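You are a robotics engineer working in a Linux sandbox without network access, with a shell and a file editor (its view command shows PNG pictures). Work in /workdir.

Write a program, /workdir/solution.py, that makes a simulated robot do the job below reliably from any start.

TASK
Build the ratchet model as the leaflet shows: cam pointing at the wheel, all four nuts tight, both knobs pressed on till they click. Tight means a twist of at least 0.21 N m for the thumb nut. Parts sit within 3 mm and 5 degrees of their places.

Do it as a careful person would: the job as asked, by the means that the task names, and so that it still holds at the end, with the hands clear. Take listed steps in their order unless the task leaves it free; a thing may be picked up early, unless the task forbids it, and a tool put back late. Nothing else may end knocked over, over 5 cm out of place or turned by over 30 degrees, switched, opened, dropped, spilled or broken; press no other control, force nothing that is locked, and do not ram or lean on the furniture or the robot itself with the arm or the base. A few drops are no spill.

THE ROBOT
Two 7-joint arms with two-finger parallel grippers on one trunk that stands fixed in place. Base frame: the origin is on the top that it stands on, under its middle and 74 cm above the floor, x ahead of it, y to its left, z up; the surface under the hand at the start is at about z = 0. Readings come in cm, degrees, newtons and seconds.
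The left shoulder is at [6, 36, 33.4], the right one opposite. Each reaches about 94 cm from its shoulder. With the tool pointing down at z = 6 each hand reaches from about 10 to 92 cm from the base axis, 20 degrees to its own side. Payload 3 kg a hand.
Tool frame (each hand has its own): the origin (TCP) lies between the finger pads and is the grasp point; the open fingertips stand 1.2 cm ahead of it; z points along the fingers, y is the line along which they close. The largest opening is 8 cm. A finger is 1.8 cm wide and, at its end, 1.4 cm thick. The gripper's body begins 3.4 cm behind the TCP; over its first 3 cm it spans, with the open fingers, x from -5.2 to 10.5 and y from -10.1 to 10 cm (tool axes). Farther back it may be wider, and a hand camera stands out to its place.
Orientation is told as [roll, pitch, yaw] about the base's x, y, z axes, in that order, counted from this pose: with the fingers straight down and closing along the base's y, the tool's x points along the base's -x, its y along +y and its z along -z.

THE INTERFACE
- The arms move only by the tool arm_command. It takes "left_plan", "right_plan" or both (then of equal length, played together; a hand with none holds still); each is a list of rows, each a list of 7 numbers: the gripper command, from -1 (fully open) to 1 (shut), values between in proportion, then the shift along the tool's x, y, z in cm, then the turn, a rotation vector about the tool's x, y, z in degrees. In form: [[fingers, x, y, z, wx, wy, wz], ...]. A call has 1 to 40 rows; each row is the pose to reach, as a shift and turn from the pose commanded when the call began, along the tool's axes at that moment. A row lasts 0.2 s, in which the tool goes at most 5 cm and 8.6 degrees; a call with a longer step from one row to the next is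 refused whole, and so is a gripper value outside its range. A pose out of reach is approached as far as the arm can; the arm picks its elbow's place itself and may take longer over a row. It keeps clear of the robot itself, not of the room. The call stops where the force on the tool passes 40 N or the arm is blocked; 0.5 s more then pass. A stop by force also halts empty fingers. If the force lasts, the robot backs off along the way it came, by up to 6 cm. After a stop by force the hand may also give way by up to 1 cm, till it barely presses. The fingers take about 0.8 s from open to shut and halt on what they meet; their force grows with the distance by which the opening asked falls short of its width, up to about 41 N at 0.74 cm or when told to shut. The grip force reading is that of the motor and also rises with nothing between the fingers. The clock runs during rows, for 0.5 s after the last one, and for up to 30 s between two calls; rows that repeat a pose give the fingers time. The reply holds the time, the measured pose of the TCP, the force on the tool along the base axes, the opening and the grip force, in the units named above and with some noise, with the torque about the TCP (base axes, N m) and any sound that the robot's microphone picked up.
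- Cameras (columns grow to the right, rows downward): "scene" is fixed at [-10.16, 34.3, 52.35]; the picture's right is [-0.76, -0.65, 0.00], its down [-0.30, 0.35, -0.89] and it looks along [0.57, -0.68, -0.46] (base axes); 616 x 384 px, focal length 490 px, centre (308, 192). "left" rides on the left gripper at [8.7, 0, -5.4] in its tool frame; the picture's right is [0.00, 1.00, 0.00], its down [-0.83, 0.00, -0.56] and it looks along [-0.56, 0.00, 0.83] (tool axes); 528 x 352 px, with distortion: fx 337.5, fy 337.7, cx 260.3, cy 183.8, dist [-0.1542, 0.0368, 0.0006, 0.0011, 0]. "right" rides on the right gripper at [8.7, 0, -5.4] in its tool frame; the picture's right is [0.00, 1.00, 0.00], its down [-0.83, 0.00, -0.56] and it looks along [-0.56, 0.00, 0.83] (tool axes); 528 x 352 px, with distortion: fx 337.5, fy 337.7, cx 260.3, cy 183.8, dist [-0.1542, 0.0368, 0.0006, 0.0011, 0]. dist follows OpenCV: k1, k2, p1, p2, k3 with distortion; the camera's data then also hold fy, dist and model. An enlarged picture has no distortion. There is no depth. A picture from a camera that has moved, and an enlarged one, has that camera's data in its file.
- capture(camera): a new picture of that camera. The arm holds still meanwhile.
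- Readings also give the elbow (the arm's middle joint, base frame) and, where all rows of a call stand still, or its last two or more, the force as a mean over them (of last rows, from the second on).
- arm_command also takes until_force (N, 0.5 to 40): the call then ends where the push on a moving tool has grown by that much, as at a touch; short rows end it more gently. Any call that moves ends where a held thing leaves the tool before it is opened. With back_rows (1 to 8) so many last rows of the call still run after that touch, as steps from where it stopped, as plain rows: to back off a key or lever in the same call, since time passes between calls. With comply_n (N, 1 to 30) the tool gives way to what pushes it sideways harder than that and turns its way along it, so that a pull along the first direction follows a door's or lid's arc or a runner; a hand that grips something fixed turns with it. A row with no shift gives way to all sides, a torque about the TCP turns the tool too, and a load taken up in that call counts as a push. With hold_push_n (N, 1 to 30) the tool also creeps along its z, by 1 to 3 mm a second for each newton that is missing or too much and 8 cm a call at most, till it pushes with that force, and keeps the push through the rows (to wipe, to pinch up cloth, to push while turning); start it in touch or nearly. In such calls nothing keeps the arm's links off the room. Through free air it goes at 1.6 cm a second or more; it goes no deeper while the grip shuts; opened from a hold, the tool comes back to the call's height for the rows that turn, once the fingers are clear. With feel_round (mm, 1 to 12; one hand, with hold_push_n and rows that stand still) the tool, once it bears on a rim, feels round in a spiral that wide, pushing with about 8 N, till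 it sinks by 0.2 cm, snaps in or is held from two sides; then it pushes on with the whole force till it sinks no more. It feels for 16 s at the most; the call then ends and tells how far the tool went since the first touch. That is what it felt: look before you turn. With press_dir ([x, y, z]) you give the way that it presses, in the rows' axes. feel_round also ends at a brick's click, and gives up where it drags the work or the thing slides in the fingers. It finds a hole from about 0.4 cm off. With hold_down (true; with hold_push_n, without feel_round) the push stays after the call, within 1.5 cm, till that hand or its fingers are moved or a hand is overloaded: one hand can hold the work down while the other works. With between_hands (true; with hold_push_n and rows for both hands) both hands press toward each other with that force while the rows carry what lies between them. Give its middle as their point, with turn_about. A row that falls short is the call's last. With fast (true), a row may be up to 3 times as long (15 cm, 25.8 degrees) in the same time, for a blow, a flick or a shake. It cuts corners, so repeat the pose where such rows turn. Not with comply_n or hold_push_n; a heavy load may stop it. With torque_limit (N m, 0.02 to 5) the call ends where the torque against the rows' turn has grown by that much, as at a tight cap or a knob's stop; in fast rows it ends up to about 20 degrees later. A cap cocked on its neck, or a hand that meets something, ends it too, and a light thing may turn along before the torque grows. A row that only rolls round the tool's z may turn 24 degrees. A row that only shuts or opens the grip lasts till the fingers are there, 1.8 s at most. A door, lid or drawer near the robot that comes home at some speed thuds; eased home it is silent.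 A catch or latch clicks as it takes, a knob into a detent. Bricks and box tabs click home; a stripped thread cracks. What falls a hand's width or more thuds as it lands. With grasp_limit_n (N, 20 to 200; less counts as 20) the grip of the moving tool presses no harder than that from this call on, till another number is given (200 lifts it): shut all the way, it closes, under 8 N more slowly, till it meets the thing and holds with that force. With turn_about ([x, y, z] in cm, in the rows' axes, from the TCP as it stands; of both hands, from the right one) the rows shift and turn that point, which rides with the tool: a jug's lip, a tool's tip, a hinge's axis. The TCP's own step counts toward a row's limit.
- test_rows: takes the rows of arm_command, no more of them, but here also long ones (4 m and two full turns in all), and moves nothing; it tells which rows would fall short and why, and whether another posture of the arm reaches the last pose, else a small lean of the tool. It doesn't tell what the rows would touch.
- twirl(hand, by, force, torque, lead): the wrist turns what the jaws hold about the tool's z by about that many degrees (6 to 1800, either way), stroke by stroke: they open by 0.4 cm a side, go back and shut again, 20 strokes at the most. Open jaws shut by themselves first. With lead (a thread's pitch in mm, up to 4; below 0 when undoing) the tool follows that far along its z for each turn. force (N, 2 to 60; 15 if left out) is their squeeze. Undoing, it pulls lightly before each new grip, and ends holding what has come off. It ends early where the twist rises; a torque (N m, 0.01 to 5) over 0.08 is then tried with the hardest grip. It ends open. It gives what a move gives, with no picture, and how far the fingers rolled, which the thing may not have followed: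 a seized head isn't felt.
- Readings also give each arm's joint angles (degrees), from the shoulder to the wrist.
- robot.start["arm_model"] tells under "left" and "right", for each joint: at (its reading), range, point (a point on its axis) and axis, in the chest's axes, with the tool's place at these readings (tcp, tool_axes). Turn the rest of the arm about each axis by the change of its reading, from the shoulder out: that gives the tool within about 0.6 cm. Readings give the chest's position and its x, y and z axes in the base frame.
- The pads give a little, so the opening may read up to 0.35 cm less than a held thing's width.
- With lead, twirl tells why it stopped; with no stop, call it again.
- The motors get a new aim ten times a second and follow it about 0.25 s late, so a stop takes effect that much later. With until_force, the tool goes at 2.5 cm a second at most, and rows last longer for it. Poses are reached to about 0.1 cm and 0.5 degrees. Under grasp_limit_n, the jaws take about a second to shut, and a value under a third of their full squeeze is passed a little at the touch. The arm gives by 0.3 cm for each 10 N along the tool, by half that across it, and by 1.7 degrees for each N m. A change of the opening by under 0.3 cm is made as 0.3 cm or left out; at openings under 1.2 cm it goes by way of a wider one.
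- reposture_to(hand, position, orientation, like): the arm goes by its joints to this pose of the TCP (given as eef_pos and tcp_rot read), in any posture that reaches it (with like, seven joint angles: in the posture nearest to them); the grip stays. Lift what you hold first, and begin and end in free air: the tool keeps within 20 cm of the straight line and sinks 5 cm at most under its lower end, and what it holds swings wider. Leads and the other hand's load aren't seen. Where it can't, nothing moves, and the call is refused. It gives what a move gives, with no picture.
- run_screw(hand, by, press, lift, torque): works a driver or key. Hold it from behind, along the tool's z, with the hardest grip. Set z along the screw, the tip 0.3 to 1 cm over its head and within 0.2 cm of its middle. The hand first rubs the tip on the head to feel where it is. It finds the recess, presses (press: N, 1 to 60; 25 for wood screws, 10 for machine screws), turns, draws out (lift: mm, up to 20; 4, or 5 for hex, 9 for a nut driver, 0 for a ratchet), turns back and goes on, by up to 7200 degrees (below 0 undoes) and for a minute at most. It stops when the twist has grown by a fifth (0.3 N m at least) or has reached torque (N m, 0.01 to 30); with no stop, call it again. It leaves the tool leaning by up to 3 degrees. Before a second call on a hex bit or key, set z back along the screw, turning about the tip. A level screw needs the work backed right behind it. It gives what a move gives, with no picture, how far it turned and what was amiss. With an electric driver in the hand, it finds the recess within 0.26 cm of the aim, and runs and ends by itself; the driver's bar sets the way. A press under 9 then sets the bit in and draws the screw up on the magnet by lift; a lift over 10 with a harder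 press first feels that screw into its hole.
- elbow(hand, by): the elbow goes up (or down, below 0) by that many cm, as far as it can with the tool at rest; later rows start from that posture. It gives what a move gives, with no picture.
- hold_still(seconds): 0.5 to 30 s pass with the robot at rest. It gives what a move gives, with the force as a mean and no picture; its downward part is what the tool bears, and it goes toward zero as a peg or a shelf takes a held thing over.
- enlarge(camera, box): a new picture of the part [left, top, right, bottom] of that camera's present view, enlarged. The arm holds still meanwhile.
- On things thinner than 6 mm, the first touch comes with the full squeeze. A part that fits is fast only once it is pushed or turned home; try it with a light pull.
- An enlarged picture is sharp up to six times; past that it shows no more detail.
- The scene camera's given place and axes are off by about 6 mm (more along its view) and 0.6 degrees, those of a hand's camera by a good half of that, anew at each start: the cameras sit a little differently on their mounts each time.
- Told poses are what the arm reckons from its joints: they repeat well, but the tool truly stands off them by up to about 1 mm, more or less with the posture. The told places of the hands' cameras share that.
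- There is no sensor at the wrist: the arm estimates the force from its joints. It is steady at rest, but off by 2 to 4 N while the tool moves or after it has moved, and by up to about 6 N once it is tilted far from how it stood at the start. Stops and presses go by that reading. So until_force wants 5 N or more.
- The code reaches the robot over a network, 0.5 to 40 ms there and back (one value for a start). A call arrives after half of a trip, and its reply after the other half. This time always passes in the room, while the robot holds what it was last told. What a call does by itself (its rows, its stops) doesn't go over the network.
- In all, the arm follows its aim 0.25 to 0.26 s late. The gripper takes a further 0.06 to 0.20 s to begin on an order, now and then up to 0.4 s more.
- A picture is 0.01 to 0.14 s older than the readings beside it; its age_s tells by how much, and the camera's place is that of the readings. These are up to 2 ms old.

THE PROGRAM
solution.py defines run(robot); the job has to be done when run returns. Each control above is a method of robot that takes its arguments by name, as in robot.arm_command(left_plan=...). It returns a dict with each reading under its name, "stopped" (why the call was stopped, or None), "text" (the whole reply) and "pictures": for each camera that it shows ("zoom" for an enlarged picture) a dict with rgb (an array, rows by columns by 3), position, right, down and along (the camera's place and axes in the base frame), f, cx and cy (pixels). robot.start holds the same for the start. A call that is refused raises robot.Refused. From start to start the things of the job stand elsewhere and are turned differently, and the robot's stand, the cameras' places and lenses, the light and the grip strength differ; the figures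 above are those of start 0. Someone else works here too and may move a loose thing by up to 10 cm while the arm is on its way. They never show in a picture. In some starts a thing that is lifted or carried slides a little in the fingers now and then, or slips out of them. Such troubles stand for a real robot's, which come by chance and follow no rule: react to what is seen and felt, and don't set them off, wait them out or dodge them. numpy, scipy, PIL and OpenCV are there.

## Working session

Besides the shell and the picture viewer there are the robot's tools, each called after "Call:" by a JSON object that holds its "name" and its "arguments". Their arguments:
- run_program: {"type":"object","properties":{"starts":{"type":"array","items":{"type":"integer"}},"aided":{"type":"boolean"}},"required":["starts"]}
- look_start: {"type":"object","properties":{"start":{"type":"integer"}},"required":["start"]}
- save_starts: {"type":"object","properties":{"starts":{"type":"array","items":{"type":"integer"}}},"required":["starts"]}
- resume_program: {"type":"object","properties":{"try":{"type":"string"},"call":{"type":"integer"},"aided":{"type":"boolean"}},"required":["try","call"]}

Start 0 reads:
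clock: 0.0
left_eef_pos: [59.33, -2.99, 26.0]
left_tcp_rot: [0.0, -0.1, 0.1]
left_ft_force: [0.0, 0.0, 0.0]
left_torque: [0.0, 0.0, 0.0]
left_grip_width: 8.0
left_finger_force: 0.1
left_joint angles: [32.2, 23.3, 4.6, 97.5, -2.1, 59.2, 37.6]
left_elbow: [22.6, 24.8, 59.2]
right_eef_pos: [6.64, -66.79, 31.55]
right_tcp_rot: [0.0, 0.0, 0.0]
right_ft_force: [0.0, 0.0, 0.0]
right_torque: [0.0, 0.0, 0.0]
right_grip_width: 8.0
right_finger_force: 0.0
right_joint angles: [-93.3, -44.3, 4.3, 160.4, 3.3, 63.8, -91.7]
right_elbow: [7.59, -19.9, 61.81]
chest position: [-0.03, 0.0, 33.39]
chest axes: [[1.0, 0.0004, 0.0], [-0.0004, 1.0, 0.0], [0.0, 0.0, 1.0]]
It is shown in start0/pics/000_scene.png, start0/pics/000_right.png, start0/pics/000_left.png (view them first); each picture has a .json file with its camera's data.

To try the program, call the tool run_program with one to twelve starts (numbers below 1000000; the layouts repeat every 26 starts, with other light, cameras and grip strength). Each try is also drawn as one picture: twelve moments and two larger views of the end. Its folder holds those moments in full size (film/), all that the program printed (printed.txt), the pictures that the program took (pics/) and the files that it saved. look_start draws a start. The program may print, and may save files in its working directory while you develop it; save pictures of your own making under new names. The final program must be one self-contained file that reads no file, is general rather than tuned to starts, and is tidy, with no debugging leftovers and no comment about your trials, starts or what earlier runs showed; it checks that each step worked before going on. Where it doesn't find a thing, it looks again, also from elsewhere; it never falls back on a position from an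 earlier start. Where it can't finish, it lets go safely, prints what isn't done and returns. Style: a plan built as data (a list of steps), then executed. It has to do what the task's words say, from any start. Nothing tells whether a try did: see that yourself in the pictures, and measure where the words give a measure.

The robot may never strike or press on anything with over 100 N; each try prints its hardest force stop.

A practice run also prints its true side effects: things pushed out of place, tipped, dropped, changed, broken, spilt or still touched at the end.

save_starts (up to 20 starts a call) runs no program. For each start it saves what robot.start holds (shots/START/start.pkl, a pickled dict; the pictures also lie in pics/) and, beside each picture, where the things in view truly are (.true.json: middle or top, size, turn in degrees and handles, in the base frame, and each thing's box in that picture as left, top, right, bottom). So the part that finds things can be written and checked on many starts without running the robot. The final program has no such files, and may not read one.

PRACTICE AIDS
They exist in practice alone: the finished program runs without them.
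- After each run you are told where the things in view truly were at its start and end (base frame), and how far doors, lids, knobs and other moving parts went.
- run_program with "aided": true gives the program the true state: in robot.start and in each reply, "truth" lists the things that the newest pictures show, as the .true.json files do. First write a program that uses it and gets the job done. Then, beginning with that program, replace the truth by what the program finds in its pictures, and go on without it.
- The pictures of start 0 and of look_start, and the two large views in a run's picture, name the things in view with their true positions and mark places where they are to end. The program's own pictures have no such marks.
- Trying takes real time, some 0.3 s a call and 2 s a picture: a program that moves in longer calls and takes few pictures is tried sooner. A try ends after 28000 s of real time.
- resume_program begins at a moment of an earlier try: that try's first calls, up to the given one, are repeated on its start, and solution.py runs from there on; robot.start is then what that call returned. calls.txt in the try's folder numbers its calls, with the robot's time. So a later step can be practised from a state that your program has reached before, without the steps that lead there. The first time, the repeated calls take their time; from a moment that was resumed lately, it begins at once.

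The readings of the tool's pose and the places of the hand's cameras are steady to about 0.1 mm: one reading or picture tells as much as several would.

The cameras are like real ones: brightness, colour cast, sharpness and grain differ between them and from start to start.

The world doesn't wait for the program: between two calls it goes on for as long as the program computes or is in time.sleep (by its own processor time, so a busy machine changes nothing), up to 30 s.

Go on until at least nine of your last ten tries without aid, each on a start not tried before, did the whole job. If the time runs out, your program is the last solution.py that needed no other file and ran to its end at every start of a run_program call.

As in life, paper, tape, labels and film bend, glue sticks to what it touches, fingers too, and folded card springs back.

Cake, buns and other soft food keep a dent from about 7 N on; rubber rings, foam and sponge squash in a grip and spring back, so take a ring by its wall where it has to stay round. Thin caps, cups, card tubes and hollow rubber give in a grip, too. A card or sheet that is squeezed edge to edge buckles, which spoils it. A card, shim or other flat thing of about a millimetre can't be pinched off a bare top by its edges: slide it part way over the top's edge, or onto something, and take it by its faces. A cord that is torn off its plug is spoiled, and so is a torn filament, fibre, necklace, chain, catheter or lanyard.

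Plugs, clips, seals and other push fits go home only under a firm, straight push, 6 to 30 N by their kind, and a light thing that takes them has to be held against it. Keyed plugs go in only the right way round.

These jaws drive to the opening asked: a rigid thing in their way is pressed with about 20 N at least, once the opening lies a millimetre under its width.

```bash
cd /workdir; ls -laR . | head -50; cat start0/pics/*.json; nproc; free -g; python3 -V
```

```text
.:
total 16
drwxr-xr-x  4 agent agent 4096 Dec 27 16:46 .
drwxr-xr-x 22 root  root  4096 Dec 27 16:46 ..
drwxr-xr-x  2 agent agent 4096 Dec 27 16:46 pics
drwxr-xr-x  3 agent agent 4096 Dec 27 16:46 start0

./pics:
total 8
drwxr-xr-x 2 agent agent 4096 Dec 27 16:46 .
drwxr-xr-x 4 agent agent 4096 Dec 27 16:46 ..

./start0:
total 12
drwxr-xr-x 3 agent agent 4096 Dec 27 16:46 .
drwxr-xr-x 4 agent agent 4096 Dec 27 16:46 ..
drwxr-xr-x 2 agent agent 4096 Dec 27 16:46 pics

./start0/pics:
total 824
drwxr-xr-x 2 agent agent   4096 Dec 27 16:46 .
drwxr-xr-x 3 agent agent   4096 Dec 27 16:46 ..
-rw-r--r-- 1 agent agent    272 Jan  1  1970 000_left.json
-rw-r--r-- 1 agent agent 253071 Jan  1  1970 000_left.png
-rw-r--r-- 1 agent agent    270 Jan  1  1970 000_right.json
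-rw-r--r-- 1 agent agent 202672 Jan  1  1970 000_right.png
-rw-r--r-- 1 agent agent    196 Jan  1  1970 000_scene.json
-rw-r--r-- 1 agent agent 363928 Jan  1  1970 000_scene.png
{"position": [50.74, -3.05, 31.41], "right": [-0.0012, 1.0, -0.0021], "down": [0.8259, 0.0022, 0.5638], "along": [0.5638, -0.0011, -0.8259], "f": 337.5, "cx": 260.3, "cy": 183.8, "fy": 337.7, "dist": [-0.1542, 0.0368, 0.0006, 0.0011, 0], "model": "radial", "age_s": 0.114}{"position": [-2.03, -66.86, 36.83], "right": [-0.0001, 1.0, -0.0016], "down": [0.8264, 0.001, 0.563], "along": [0.563, -0.0014, -0.8264], "f": 337.5, "cx": 260.3, "cy": 183.8, "fy": 337.7, "dist": [-0.1542, 0.0368, 0.0006, 0.0011, 0], "model": "radial", "age_s": 0.092}{"position": [-10.16, 34.3, 52.35], "right": [-0.7628, -0.6466, 0.0], "down": [-0.2992, 0.3531, -0.8865], "along": [0.5732, -0.6762, -0.4628], "f": 489.8, "cx": 308.0, "cy": 192.0, "age_s": 0.114}2
               total        used        free      shared  buff/cache   available
Mem:               3           0           3           0           0           3
Swap:              0           0           0
Python 3.13.15
```

View /workdir/start0/pics/000_scene.png

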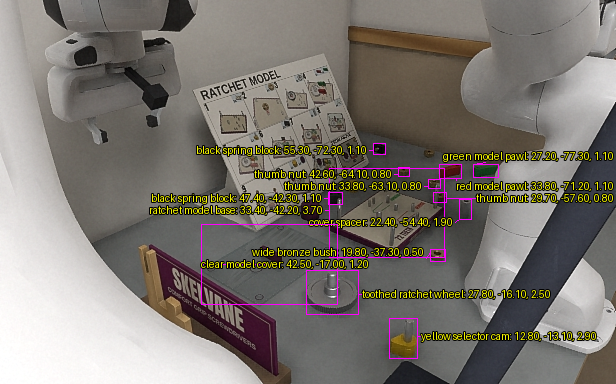

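View /workdir/start0/pics/000_left.png

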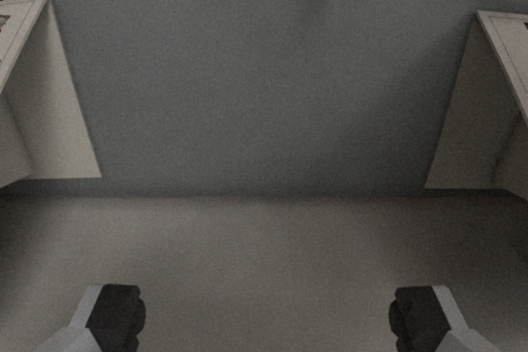

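View /workdir/start0/pics/000_right.png

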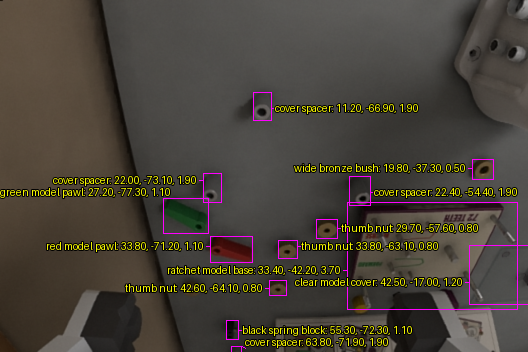

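Call:
{"name": "save_starts", "arguments": {"starts": [0,1,2,3,4,5,6,7,8,9,10,11,12]}}

```text
shots/0: start.pkl, pics/000_scene.true.json, pics/000_right.true.json, pics/000_left.true.json
shots/1: start.pkl, pics/000_scene.true.json, pics/000_right.true.json, pics/000_left.true.json
shots/2: start.pkl, pics/000_scene.true.json, pics/000_right.true.json, pics/000_left.true.json
shots/3: start.pkl, pics/000_scene.true.json, pics/000_right.true.json, pics/000_left.true.json
shots/4: start.pkl, pics/000_scene.true.json, pics/000_right.true.json, pics/000_left.true.json
shots/5: start.pkl, pics/000_scene.true.json, pics/000_right.true.json, pics/000_left.true.json
shots/6: start.pkl, pics/000_scene.true.json, pics/000_right.true.json, pics/000_left.true.json
shots/7: start.pkl, pics/000_scene.true.json, pics/000_right.true.json, pics/000_left.true.json
shots/8: start.pkl, pics/000_scene.true.json, pics/000_right.true.json, pics/000_left.true.json
shots/9: start.pkl, pics/000_scene.true.json, pics/000_right.true.json, pics/000_left.true.json
shots/10: start.pkl, pics/000_scene.true.json, pics/000_right.true.json, pics/000_left.true.json
shots/11: start.pkl, pics/000_scene.true.json, pics/000_right.true.json, pics/000_left.true.json
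shots/12: start.pkl, pics/000_scene.true.json, pics/000_right.true.json, pics/000_left.true.json
```

Call:
{"name": "look_start", "arguments": {"start": 1}}

```text
clock: 0.0
left_eef_pos: [53.32, -3.69, 25.11]
left_tcp_rot: [0.0, -0.1, 0.0]
left_ft_force: [0.0, 0.0, 0.0]
left_torque: [0.0, 0.0, 0.0]
left_grip_width: 8.01
left_finger_force: 0.1
left_joint angles: [35.8, 16.6, 4.5, 108.9, -1.6, 54.5, 41.1]
left_elbow: [19.29, 25.6, 61.32]
right_eef_pos: [42.8, -51.78, 33.6]
right_tcp_rot: [0.0, 0.0, 0.1]
right_ft_force: [0.0, 0.0, 0.0]
right_torque: [0.0, 0.0, 0.0]
right_grip_width: 8.01
right_finger_force: 0.1
right_joint angles: [-22.9, -26.0, -0.3, 144.6, -0.1, 61.4, -23.2]
right_elbow: [0.0, -33.49, 65.4]
chest position: [0.0, -0.01, 33.4]
chest axes: [[1.0, 0.0004, 0.0], [-0.0004, 1.0, 0.0], [0.0, 0.0, 1.0]]
pictures: runs/002_start1/pics/000_scene.png, runs/002_start1/pics/000_right.png, runs/002_start1/pics/000_left.png
```

```bash
cd /workdir; ls -R shots/0; for c in scene right left; do echo $c; cat shots/0/pics/000_$c.true.json; echo; done; python3 -c "
import pickle
d=pickle.load(open('shots/0/start.pkl','rb'))
for k,v in d.items():
    if k=='pictures':
        for c,p in v.items(): print(c,{a:(b if a!='rgb' else b.shape) for a,b in p.items()})
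    else: print(k,v)
"; pip list 2>/dev/null
```

```text
shots/0:
pics
start.pkl

shots/0/pics:
000_left.json
000_left.png
000_left.true.json
000_right.json
000_right.png
000_right.true.json
000_scene.json
000_scene.png
000_scene.true.json
scene
{"time_s": 0.0, "things": [{"name": "ratchet model base", "centre": [33.4, -42.2, 3.7], "size": [21.0, 15.0, 7.3], "yaw": -89.0, "tilt": 0, "foot_top_z": [0.0, 7.3], "box": [329, 168, 444, 257]}, {"name": "wide bronze bush", "centre": [19.8, -37.3, 0.5], "size": [2.6, 2.6, 1.0], "yaw": -49.0, "tilt": 0, "foot_top_z": [0.0, 1.0], "box": [430, 249, 445, 261]}, {"name": "toothed ratchet wheel", "centre": [27.8, -16.1, 2.5], "size": [8.4, 8.4, 5.0], "yaw": 102.0, "tilt": 0, "foot_top_z": [0.0, 5.0], "box": [306, 270, 358, 314]}, {"name": "green model pawl", "centre": [27.2, -77.3, 1.1], "size": [6.4, 2.0, 2.2], "yaw": 55.0, "tilt": 0, "foot_top_z": [0.0, 2.2], "box": [473, 164, 498, 177]}, {"name": "red model pawl", "centre": [33.8, -71.2, 1.1], "size": [6.4, 2.0, 2.2], "yaw": -111.0, "tilt": 0, "foot_top_z": [0.0, 2.2], "box": [439, 164, 461, 178]}, {"name": "yellow selector cam", "centre": [12.8, -13.1, 2.9], "size": [3.7, 2.6, 5.8], "yaw": -138.0, "tilt": 0, "foot_top_z": [0.0, 5.8], "box": [389, 318, 417, 358]}, {"name": "black spring block", "centre": [55.3, -72.3, 1.1], "size": [3.0, 2.2, 2.2], "yaw": 177.0, "tilt": 0, "foot_top_z": [0.0, 2.2], "box": [373, 143, 385, 154]}, {"name": "black spring block", "centre": [47.4, -42.3, 1.1], "size": [3.0, 2.2, 2.2], "yaw": 41.0, "tilt": 0, "foot_top_z": [0.0, 2.2], "box": [328, 192, 342, 204]}, {"name": "cover spacer", "centre": [22.4, -54.4, 1.9], "size": [1.8, 1.8, 3.8], "yaw": 57.0, "tilt": 0, "foot_top_z": [0.0, 3.8], "box": [459, 199, 471, 219]}, {"name": "cover spacer", "centre":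 [63.8, -71.9, 1.9], "size": [1.8, 1.8, 3.8], "yaw": -97.0, "tilt": 0, "foot_top_z": [0.0, 3.8]}, {"name": "cover spacer", "centre": [11.2, -66.9, 1.9], "size": [1.8, 1.8, 3.8], "yaw": 141.0, "tilt": 0, "foot_top_z": [0.0, 3.8]}, {"name": "cover spacer", "centre": [22.0, -73.1, 1.9], "size": [1.8, 1.8, 3.8], "yaw": 87.0, "tilt": 0, "foot_top_z": [0.0, 3.8]}, {"name": "clear model cover", "centre": [42.5, -17.0, 1.2], "size": [20.6, 14.6, 2.3], "yaw": -90.0, "tilt": 0, "foot_top_z": [0.0, 2.3], "box": [201, 224, 337, 304]}, {"name": "thumb nut", "centre": [29.7, -57.6, 0.8], "size": [2.8, 2.8, 1.5], "yaw": 49.0, "tilt": 0, "foot_top_z": [0.0, 1.5], "box": [433, 192, 446, 202]}, {"name": "thumb nut", "centre": [42.6, -64.1, 0.8], "size": [2.8, 2.8, 1.5], "yaw": -23.0, "tilt": 0, "foot_top_z": [0.0, 1.5], "box": [398, 167, 409, 176]}, {"name": "thumb nut", "centre": [33.8, -63.1, 0.8], "size": [2.8, 2.8, 1.5], "yaw": -111.0, "tilt": 0, "foot_top_z": [0.0, 1.5], "box": [428, 179, 440, 188]}]}
right
{"time_s": 0.0, "things": [{"name": "ratchet model base", "centre": [33.4, -42.2, 3.7], "size": [21.0, 15.0, 7.3], "yaw": -89.0, "tilt": 0, "foot_top_z": [0.0, 7.3], "box": [347, 202, 517, 309]}, {"name": "wide bronze bush", "centre": [19.8, -37.3, 0.5], "size": [2.6, 2.6, 1.0], "yaw": -49.0, "tilt": 0, "foot_top_z": [0.0, 1.0], "box": [472, 159, 493, 179]}, {"name": "toothed ratchet wheel", "centre": [27.8, -16.1, 2.5], "size": [8.4, 8.4, 5.0], "yaw": 102.0, "tilt": 0, "foot_top_z": [0.0, 5.0]}, {"name": "green model pawl", "centre": [27.2, -77.3, 1.1], "size": [6.4, 2.0, 2.2], "yaw": 55.0, "tilt": 0, "foot_top_z": [0.0, 2.2], "box": [163, 198, 208, 233]}, {"name": "red model pawl", "centre": [33.8, -71.2, 1.1], "size": [6.4, 2.0, 2.2], "yaw": -111.0, "tilt": 0, "foot_top_z": [0.0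, 2.2], "box": [210, 236, 252, 262]}, {"name": "yellow selector cam", "centre": [12.8, -13.1, 2.9], "size": [3.7, 2.6, 5.8], "yaw": -138.0, "tilt": 0, "foot_top_z": [0.0, 5.8]}, {"name": "black spring block", "centre": [55.3, -72.3, 1.1], "size": [3.0, 2.2, 2.2], "yaw": 177.0, "tilt": 0, "foot_top_z": [0.0, 2.2], "box": [226, 320, 238, 339]}, {"name": "black spring block", "centre": [47.4, -42.3, 1.1], "size": [3.0, 2.2, 2.2], "yaw": 41.0, "tilt": 0, "foot_top_z": [0.0, 2.2]}, {"name": "cover spacer", "centre": [22.4, -54.4, 1.9], "size": [1.8, 1.8, 3.8], "yaw": 57.0, "tilt": 0, "foot_top_z": [0.0, 3.8], "box": [349, 176, 370, 205]}, {"name": "cover spacer", "centre": [63.8, -71.9, 1.9], "size": [1.8, 1.8, 3.8], "yaw": -97.0, "tilt": 0, "foot_top_z": [0.0, 3.8], "box": [231, 346, 241, 367]}, {"name": "cover spacer", "centre": [11.2, -66.9, 1.9], "size": [1.8, 1.8, 3.8], "yaw": 141.0, "tilt": 0, "foot_top_z": [0.0, 3.8], "box": [253, 92, 271, 120]}, {"name": "cover spacer", "centre": [22.0, -73.1, 1.9], "size": [1.8, 1.8, 3.8], "yaw": 87.0, "tilt": 0, "foot_top_z": [0.0, 3.8], "box": [203, 173, 221, 202]}, {"name": "clear model cover", "centre": [42.5, -17.0, 1.2], "size": [20.6, 14.6, 2.3], "yaw": -90.0, "tilt": 0, "foot_top_z": [0.0, 2.3], "box": [469, 245, 543, 304]}, {"name": "thumb nut", "centre": [29.7, -57.6, 0.8], "size": [2.8, 2.8, 1.5], "yaw": 49.0, "tilt": 0, "foot_top_z": [0.0, 1.5], "box": [316, 219, 337, 238]}, {"name": "thumb nut", "centre": [42.6, -64.1, 0.8], "size": [2.8, 2.8, 1.5], "yaw": -23.0, "tilt": 0, "foot_top_z": [0.0, 1.5], "box": [269, 280, 286, 295]}, {"name": "thumb nut", "centre": [33.8, -63.1, 0.8], "size": [2.8, 2.8, 1.5], "yaw": -111.0, "tilt": 0, "foot_top_z": [0.0, 1.5], "box": [278, 240, 297, 258]}]}
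left
{"time_s": 0.0, "things": [{"name": "ratchet model base", "centre": [33.4, -42.2, 3.7], "size": [21.0, 15.0, 7.3], "yaw": -89.0, "tilt": 0, "foot_top_z": [0.0, 7.3]}, {"name": "wide bronze bush", "centre": [19.8, -37.3, 0.5], "size": [2.6, 2.6, 1.0], "yaw": -49.0, "tilt": 0, "foot_top_z": [0.0, 1.0]}, {"name": "toothed ratchet wheel", "centre": [27.8, -16.1, 2.5], "size": [8.4, 8.4, 5.0], "yaw": 102.0, "tilt": 0, "foot_top_z": [0.0, 5.0]}, {"name": "green model pawl", "centre": [27.2, -77.3, 1.1], "size": [6.4, 2.0, 2.2], "yaw": 55.0, "tilt": 0, "foot_top_z": [0.0, 2.2]}, {"name": "red model pawl", "centre": [33.8, -71.2, 1.1], "size": [6.4, 2.0, 2.2], "yaw": -111.0, "tilt": 0, "foot_top_z": [0.0, 2.2]}, {"name": "yellow selector cam", "centre": [12.8, -13.1, 2.9], "size": [3.7, 2.6, 5.8], "yaw": -138.0, "tilt": 0, "foot_top_z": [0.0, 5.8]}, {"name": "black spring block", "centre": [55.3, -72.3, 1.1], "size": [3.0, 2.2, 2.2], "yaw": 177.0, "tilt": 0, "foot_top_z": [0.0, 2.2]}, {"name": "black spring block", "centre": [47.4, -42.3, 1.1], "size": [3.0, 2.2, 2.2], "yaw": 41.0, "tilt": 0, "foot_top_z": [0.0, 2.2]}, {"name": "cover spacer", "centre": [22.4, -54.4, 1.9], "size": [1.8, 1.8, 3.8], "yaw": 57.0, "tilt": 0, "foot_top_z": [0.0, 3.8]}, {"name": "cover spacer", "centre": [63.8, -71.9, 1.9], "size": [1.8, 1.8, 3.8], "yaw": -97.0, "tilt": 0, "foot_top_z": [0.0, 3.8]}, {"name": "cover spacer", "centre": [11.2, -66.9, 1.9], "size": [1.8, 1.8, 3.8], "yaw": 141.0, "tilt": 0, "foot_top_z": [0.0, 3.8]}, {"name": "cover spacer", "centre": [22.0, -73.1, 1.9], "size": [1.8, 1.8, 3.8], "yaw": 87.0, "tilt": 0, "foot_top_z": [0.0, 3.8]}, {"name": "clear model cover", "centre": [42.5, -17.0, 1.2], "size": [20.6, 14.6, 2.3], "yaw": -90.0, "tilt": 0, "foot_top_z": [0.0, 2.3]}, {"name":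 "thumb nut", "centre": [29.7, -57.6, 0.8], "size": [2.8, 2.8, 1.5], "yaw": 49.0, "tilt": 0, "foot_top_z": [0.0, 1.5]}, {"name": "thumb nut", "centre": [42.6, -64.1, 0.8], "size": [2.8, 2.8, 1.5], "yaw": -23.0, "tilt": 0, "foot_top_z": [0.0, 1.5]}, {"name": "thumb nut", "centre": [33.8, -63.1, 0.8], "size": [2.8, 2.8, 1.5], "yaw": -111.0, "tilt": 0, "foot_top_z": [0.0, 1.5]}]}
stopped None
text clock: 0.0
left_eef_pos: [59.33, -2.99, 26.0]
left_tcp_rot: [0.0, -0.1, 0.1]
left_ft_force: [0.0, 0.0, 0.0]
left_torque: [0.0, 0.0, 0.0]
left_grip_width: 8.0
left_finger_force: 0.1
left_joint angles: [32.2, 23.3, 4.6, 97.5, -2.1, 59.2, 37.6]
left_elbow: [22.6, 24.8, 59.2]
right_eef_pos: [6.64, -66.79, 31.55]
right_tcp_rot: [0.0, 0.0, 0.0]
right_ft_force: [0.0, 0.0, 0.0]
right_torque: [0.0, 0.0, 0.0]
right_grip_width: 8.0
right_finger_force: 0.0
right_joint angles: [-93.3, -44.3, 4.3, 160.4, 3.3, 63.8, -91.7]
right_elbow: [7.59, -19.9, 61.81]
chest position: [-0.03, 0.0, 33.39]
chest axes: [[1.0, 0.0004, 0.0], [-0.0004, 1.0, 0.0], [0.0, 0.0, 1.0]]
clock 0.0
left_eef_pos [59.33, -2.99, 26.0]
left_tcp_rot [0.0, -0.1, 0.1]
left_ft_force [0.0, 0.0, 0.0]
left_torque [0.0, 0.0, 0.0]
left_grip_width 8.0
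left_finger_force 0.1
left_joint angles [32.2, 23.3, 4.6, 97.5, -2.1, 59.2, 37.6]
left_elbow [22.6, 24.8, 59.2]
right_eef_pos [6.64, -66.79, 31.55]
right_tcp_rot [0.0, 0.0, 0.0]
right_ft_force [0.0, 0.0, 0.0]
right_torque [0.0, 0.0, 0.0]
right_grip_width 8.0
right_finger_force 0.0
right_joint angles [-93.3, -44.3, 4.3, 160.4, 3.3, 63.8, -91.7]
right_elbow [7.59, -19.9, 61.81]
chest position [-0.03, 0.0, 33.39]
chest axes [[1.0, 0.0004, 0.0], [-0.0004, 1.0, 0.0], [0.0, 0.0, 1.0]]
scene {'position': array([-10.16,  34.3 ,  52.35]), 'right': array([-0.7628, -0.6466,  0.    ]), 'down': array([-0.2992,  0.3531, -0.8865]), 'along': array([ 0.5732, -0.6762, -0.4628]), 'f': 489.8, 'cx': 308.0, 'cy': 192.0, 'age_s': 0.114, 'rgb': (384, 616, 3)}
right {'position': array([ -2.03, -66.86,  36.83]), 'right': array([-1.0e-04,  1.0e+00, -1.6e-03]), 'down': array([0.8264, 0.001 , 0.563 ]), 'along': array([ 0.563 , -0.0014, -0.8264]), 'f': 337.5, 'cx': 260.3, 'cy': 183.8, 'fy': 337.7, 'dist': array([-0.1542,  0.0368,  0.0006,  0.0011,  0.    ]), 'model': 'radial', 'age_s': 0.092, 'rgb': (352, 528, 3)}
left {'position': array([50.74, -3.05, 31.41]), 'right': array([-0.0012,  1.    , -0.0021]), 'down': array([0.8259, 0.0022, 0.5638]), 'along': array([ 0.5638, -0.0011, -0.8259]), 'f': 337.5, 'cx': 260.3, 'cy': 183.8, 'fy': 337.7, 'dist': array([-0.1542,  0.0368,  0.0006,  0.0011,  0.    ]), 'model': 'radial', 'age_s': 0.114, 'rgb': (352, 528, 3)}
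arm_model {'left': {'at': [32.16, 23.26, 4.63, 97.5, -2.14, 59.24, 37.58], 'range': [[-164.0, 164.0], [-99.0, 99.0], [-164.0, 164.0], [6.0, 174.0], [-164.0, 164.0], [-33.0, 179.0], [-209.0, 119.0]], 'point': [[6.0, 36.0, 0.0], [6.0, 36.0, 0.0], [16.57, 29.36, 29.03], [22.61, 24.77, 25.79], [52.33, 2.35, 13.29], [52.33, 2.35, 13.29], [59.33, -3.02, 2.6]], 'axis': [[0.0, 0.0, -1.0], [0.5323, 0.8466, 0.0], [-0.3344, 0.2102, -0.9187], [0.5933, 0.8043, -0.0319], [-0.6824, 0.5236, 0.5102], [0.6089, 0.7933, 0.0003], [-0.0014, 0.0007, 1.0]], 'slides': [False, False, False, False, False, False, False], 'tcp': [59.34, -3.02, -7.4], 'tool_axes': [[-1.0, -0.0012, -0.0014], [-0.0012, 1.0, -0.0007], [0.0014, -0.0007, -1.0]]}, 'right': {'at': [-93.33, -44.29, 4.25, 160.38, 3.32, 63.85, -91.73], 'range': [[-164.0, 164.0], [-99.0, 99.0], [-164.0, 164.0], [6.0, 174.0], [-164.0, 164.0], [-33.0, 179.0], [-209.0, 119.0]], 'point': [[6.0, -36.0, 0.0], [6.0, -36.0, 0.0], [7.28, -13.97, 22.62], [7.55, -19.89, 28.37], [6.87, -57.99, 18.85], [6.87, -57.99, 18.85], [6.61, -66.79, 8.15]], 'axis': [[0.0, 0.0, 1.0], [0.9983, -0.058, 0.0], [0.0405, 0.6971, 0.7159], [0.9986, -0.0049, -0.0518], [-0.0272, -0.8973, -0.4405], [0.9995, -0.0304, 0.0002], [0.0002, -0.0003, -1.0]], 'slides': [False, False, False, False, False, False, False], 'tcp': [6.61, -66.79, -1.85], 'tool_axes': [[-1.0, 0.0002, -0.0002], [0.0002, 1.0, -0.0003], [0.0002, -0.0003, -1.0]]}}
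```

View /workdir/runs/002_start1/pics/000_scene.png

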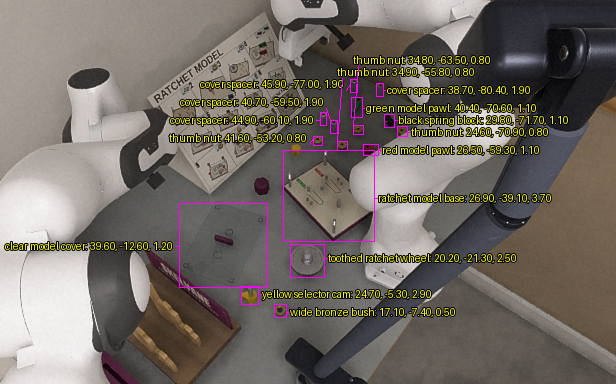

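View /workdir/runs/002_start1/pics/000_right.png

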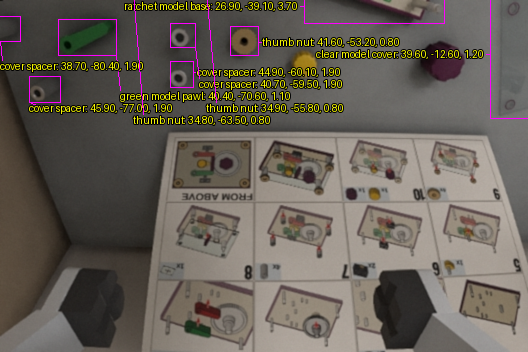

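```bash
cd /workdir; mkdir -p v; python3 -c "
import cv2,numpy as np,pickle
for g,name in (([0,1,2,3,4,5],'a'),([6,7,8,9,10,11],'b')):
    ims=[pickle.load(open(f'shots/{s}/start.pkl','rb'))['pictures']['scene']['rgb'][:,:,::-1] for s in g]
    cv2.imwrite(f'v/scenes_{name}.png',np.vstack([np.hstack(ims[i:i+2]) for i in (0,2,4)]))
for s in range(13):
    d=pickle.load(open(f'shots/{s}/start.pkl','rb'))
    print(s,d['left_eef_pos'],d['right_eef_pos'],d['left_tcp_rot'],d['right_tcp_rot'],d['pictures']['scene']['position'],d['pictures']['scene']['f'],d['pictures']['right']['f'],d['chest position'])
"; python3 -c "import scipy,cv2,numpy,PIL;print(scipy.__version__,cv2.__version__,numpy.__version__)"; python3 -c "import torch" ; python3 -c "import sklearn"; python3 -c "import matplotlib"; which gcc g++ cc
```

```text
0 [59.33, -2.99, 26.0] [6.64, -66.79, 31.55] [0.0, -0.1, 0.1] [0.0, 0.0, 0.0] [-10.16  34.3   52.35] 489.8 337.5 [-0.03, 0.0, 33.39]
1 [53.32, -3.69, 25.11] [42.8, -51.78, 33.6] [0.0, -0.1, 0.0] [0.0, 0.0, 0.1] [-17.02  26.21 114.55] 527.5 337.5 [0.0, -0.01, 33.4]
2 [55.02, -10.18, 33.25] [37.92, -55.46, 29.37] [0.1, 0.1, 0.0] [0.0, 0.0, 0.0] [-9.9  -2.49 88.8 ] 251.4 337.5 [-0.01, -0.01, 33.4]
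3 [57.88, -4.52, 34.72] [41.62, -50.71, 35.87] [0.0, -0.1, 0.0] [0.0, 0.0, 0.0] [-5.9  21.66 87.21] 377.6 337.5 [0.02, -0.0, 33.39]
4 [55.62, -4.3, 32.02] [6.9, -77.96, 28.25] [0.1, 0.1, 0.1] [0.0, 0.0, 0.0] [-6.76 34.35 66.96] 527.5 337.5 [-0.02, 0.0, 33.41]
5 [55.43, -7.7, 27.64] [28.26, -39.46, 33.18] [0.0, 0.0, 0.0] [0.0, 0.0, 0.0] [  6.12   9.41 106.71] 512.1 337.5 [0.0, 0.0, 33.4]
6 [57.85, -11.06, 32.91] [45.01, -49.88, 30.99] [0.0, -0.1, 0.0] [0.0, 0.0, 0.1] [-3.79 12.27 93.91] 416.9 337.5 [-0.01, 0.01, 33.39]
7 [55.25, -5.84, 34.14] [37.73, -41.98, 30.77] [0.0, 0.0, 0.0] [-0.2, 0.1, 0.2] [  4.24  -5.1  100.58] 491.1 337.5 [-0.01, 0.01, 33.4]
8 [55.58, -6.98, 25.13] [26.54, -40.63, 33.11] [-0.1, 0.0, 0.1] [0.0, 0.1, 0.1] [-4.2  42.47 82.63] 501.0 337.5 [-0.02, 0.01, 33.38]
9 [60.46, -7.51, 32.69] [46.32, -51.94, 26.48] [0.0, 0.0, 0.1] [0.0, 0.0, 0.0] [  3.33   0.19 108.01] 454.1 337.5 [0.0, 0.0, 33.4]
10 [55.46, -7.27, 35.52] [33.56, -35.06, 34.78] [-0.1, 0.1, 0.2] [0.0, 0.1, 0.0] [-17.03  35.43  74.77] 488.8 337.5 [-0.01, 0.01, 33.4]
11 [57.99, -3.85, 26.78] [42.38, -47.85, 35.77] [0.0, 0.0, 0.0] [0.2, 0.1, 0.1] [-14.58  36.02  86.21] 432.5 337.5 [-0.0, -0.01, 33.4]
12 [58.35, -7.05, 32.03] [40.37, -51.78, 29.92] [0.0, 0.0, 0.0] [0.0, 0.0, 0.1] [-4.9  34.53 71.51] 453.3 337.5 [0.0, 0.0, 33.39]
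1.16.1 4.12.0 2.3.5Traceback (most recent call last):
  File "<string>", line 1, in <module>
    import torch
ModuleNotFoundError: No module named 'torch'
Traceback (most recent call last):
  File "<string>", line 1, in <module>
    import sklearn
ModuleNotFoundError: No module named 'sklearn'
Traceback (most recent call last):
  File "<string>", line 1, in <module>
    import matplotlib
ModuleNotFoundError: No module named 'matplotlib'
which: no gcc in (/usr/local/sbin:/usr/local/bin:/usr/sbin:/usr/bin:/sbin:/bin)
which: no g++ in (/usr/local/sbin:/usr/local/bin:/usr/sbin:/usr/bin:/sbin:/bin)
which: no cc in (/usr/local/sbin:/usr/local/bin:/usr/sbin:/usr/bin:/sbin:/bin)
```

Call:
{"name": "save_starts", "arguments": {"starts": [13,14,15,16,17,18,19,20,21,22,23,24,25]}}

```text
shots/13: start.pkl, pics/000_scene.true.json, pics/000_right.true.json, pics/000_left.true.json
shots/14: start.pkl, pics/000_scene.true.json, pics/000_right.true.json, pics/000_left.true.json
shots/15: start.pkl, pics/000_scene.true.json, pics/000_right.true.json, pics/000_left.true.json
shots/16: start.pkl, pics/000_scene.true.json, pics/000_right.true.json, pics/000_left.true.json
shots/17: start.pkl, pics/000_scene.true.json, pics/000_right.true.json, pics/000_left.true.json
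shots/18: start.pkl, pics/000_scene.true.json, pics/000_right.true.json, pics/000_left.true.json
shots/19: start.pkl, pics/000_scene.true.json, pics/000_right.true.json, pics/000_left.true.json
shots/20: start.pkl, pics/000_scene.true.json, pics/000_right.true.json, pics/000_left.true.json
shots/21: start.pkl, pics/000_scene.true.json, pics/000_right.true.json, pics/000_left.true.json
shots/22: start.pkl, pics/000_scene.true.json, pics/000_right.true.json, pics/000_left.true.json
shots/23: start.pkl, pics/000_scene.true.json, pics/000_right.true.json, pics/000_left.true.json
shots/24: start.pkl, pics/000_scene.true.json, pics/000_right.true.json, pics/000_left.true.json
shots/25: start.pkl, pics/000_scene.true.json, pics/000_right.true.json, pics/000_left.true.json
```

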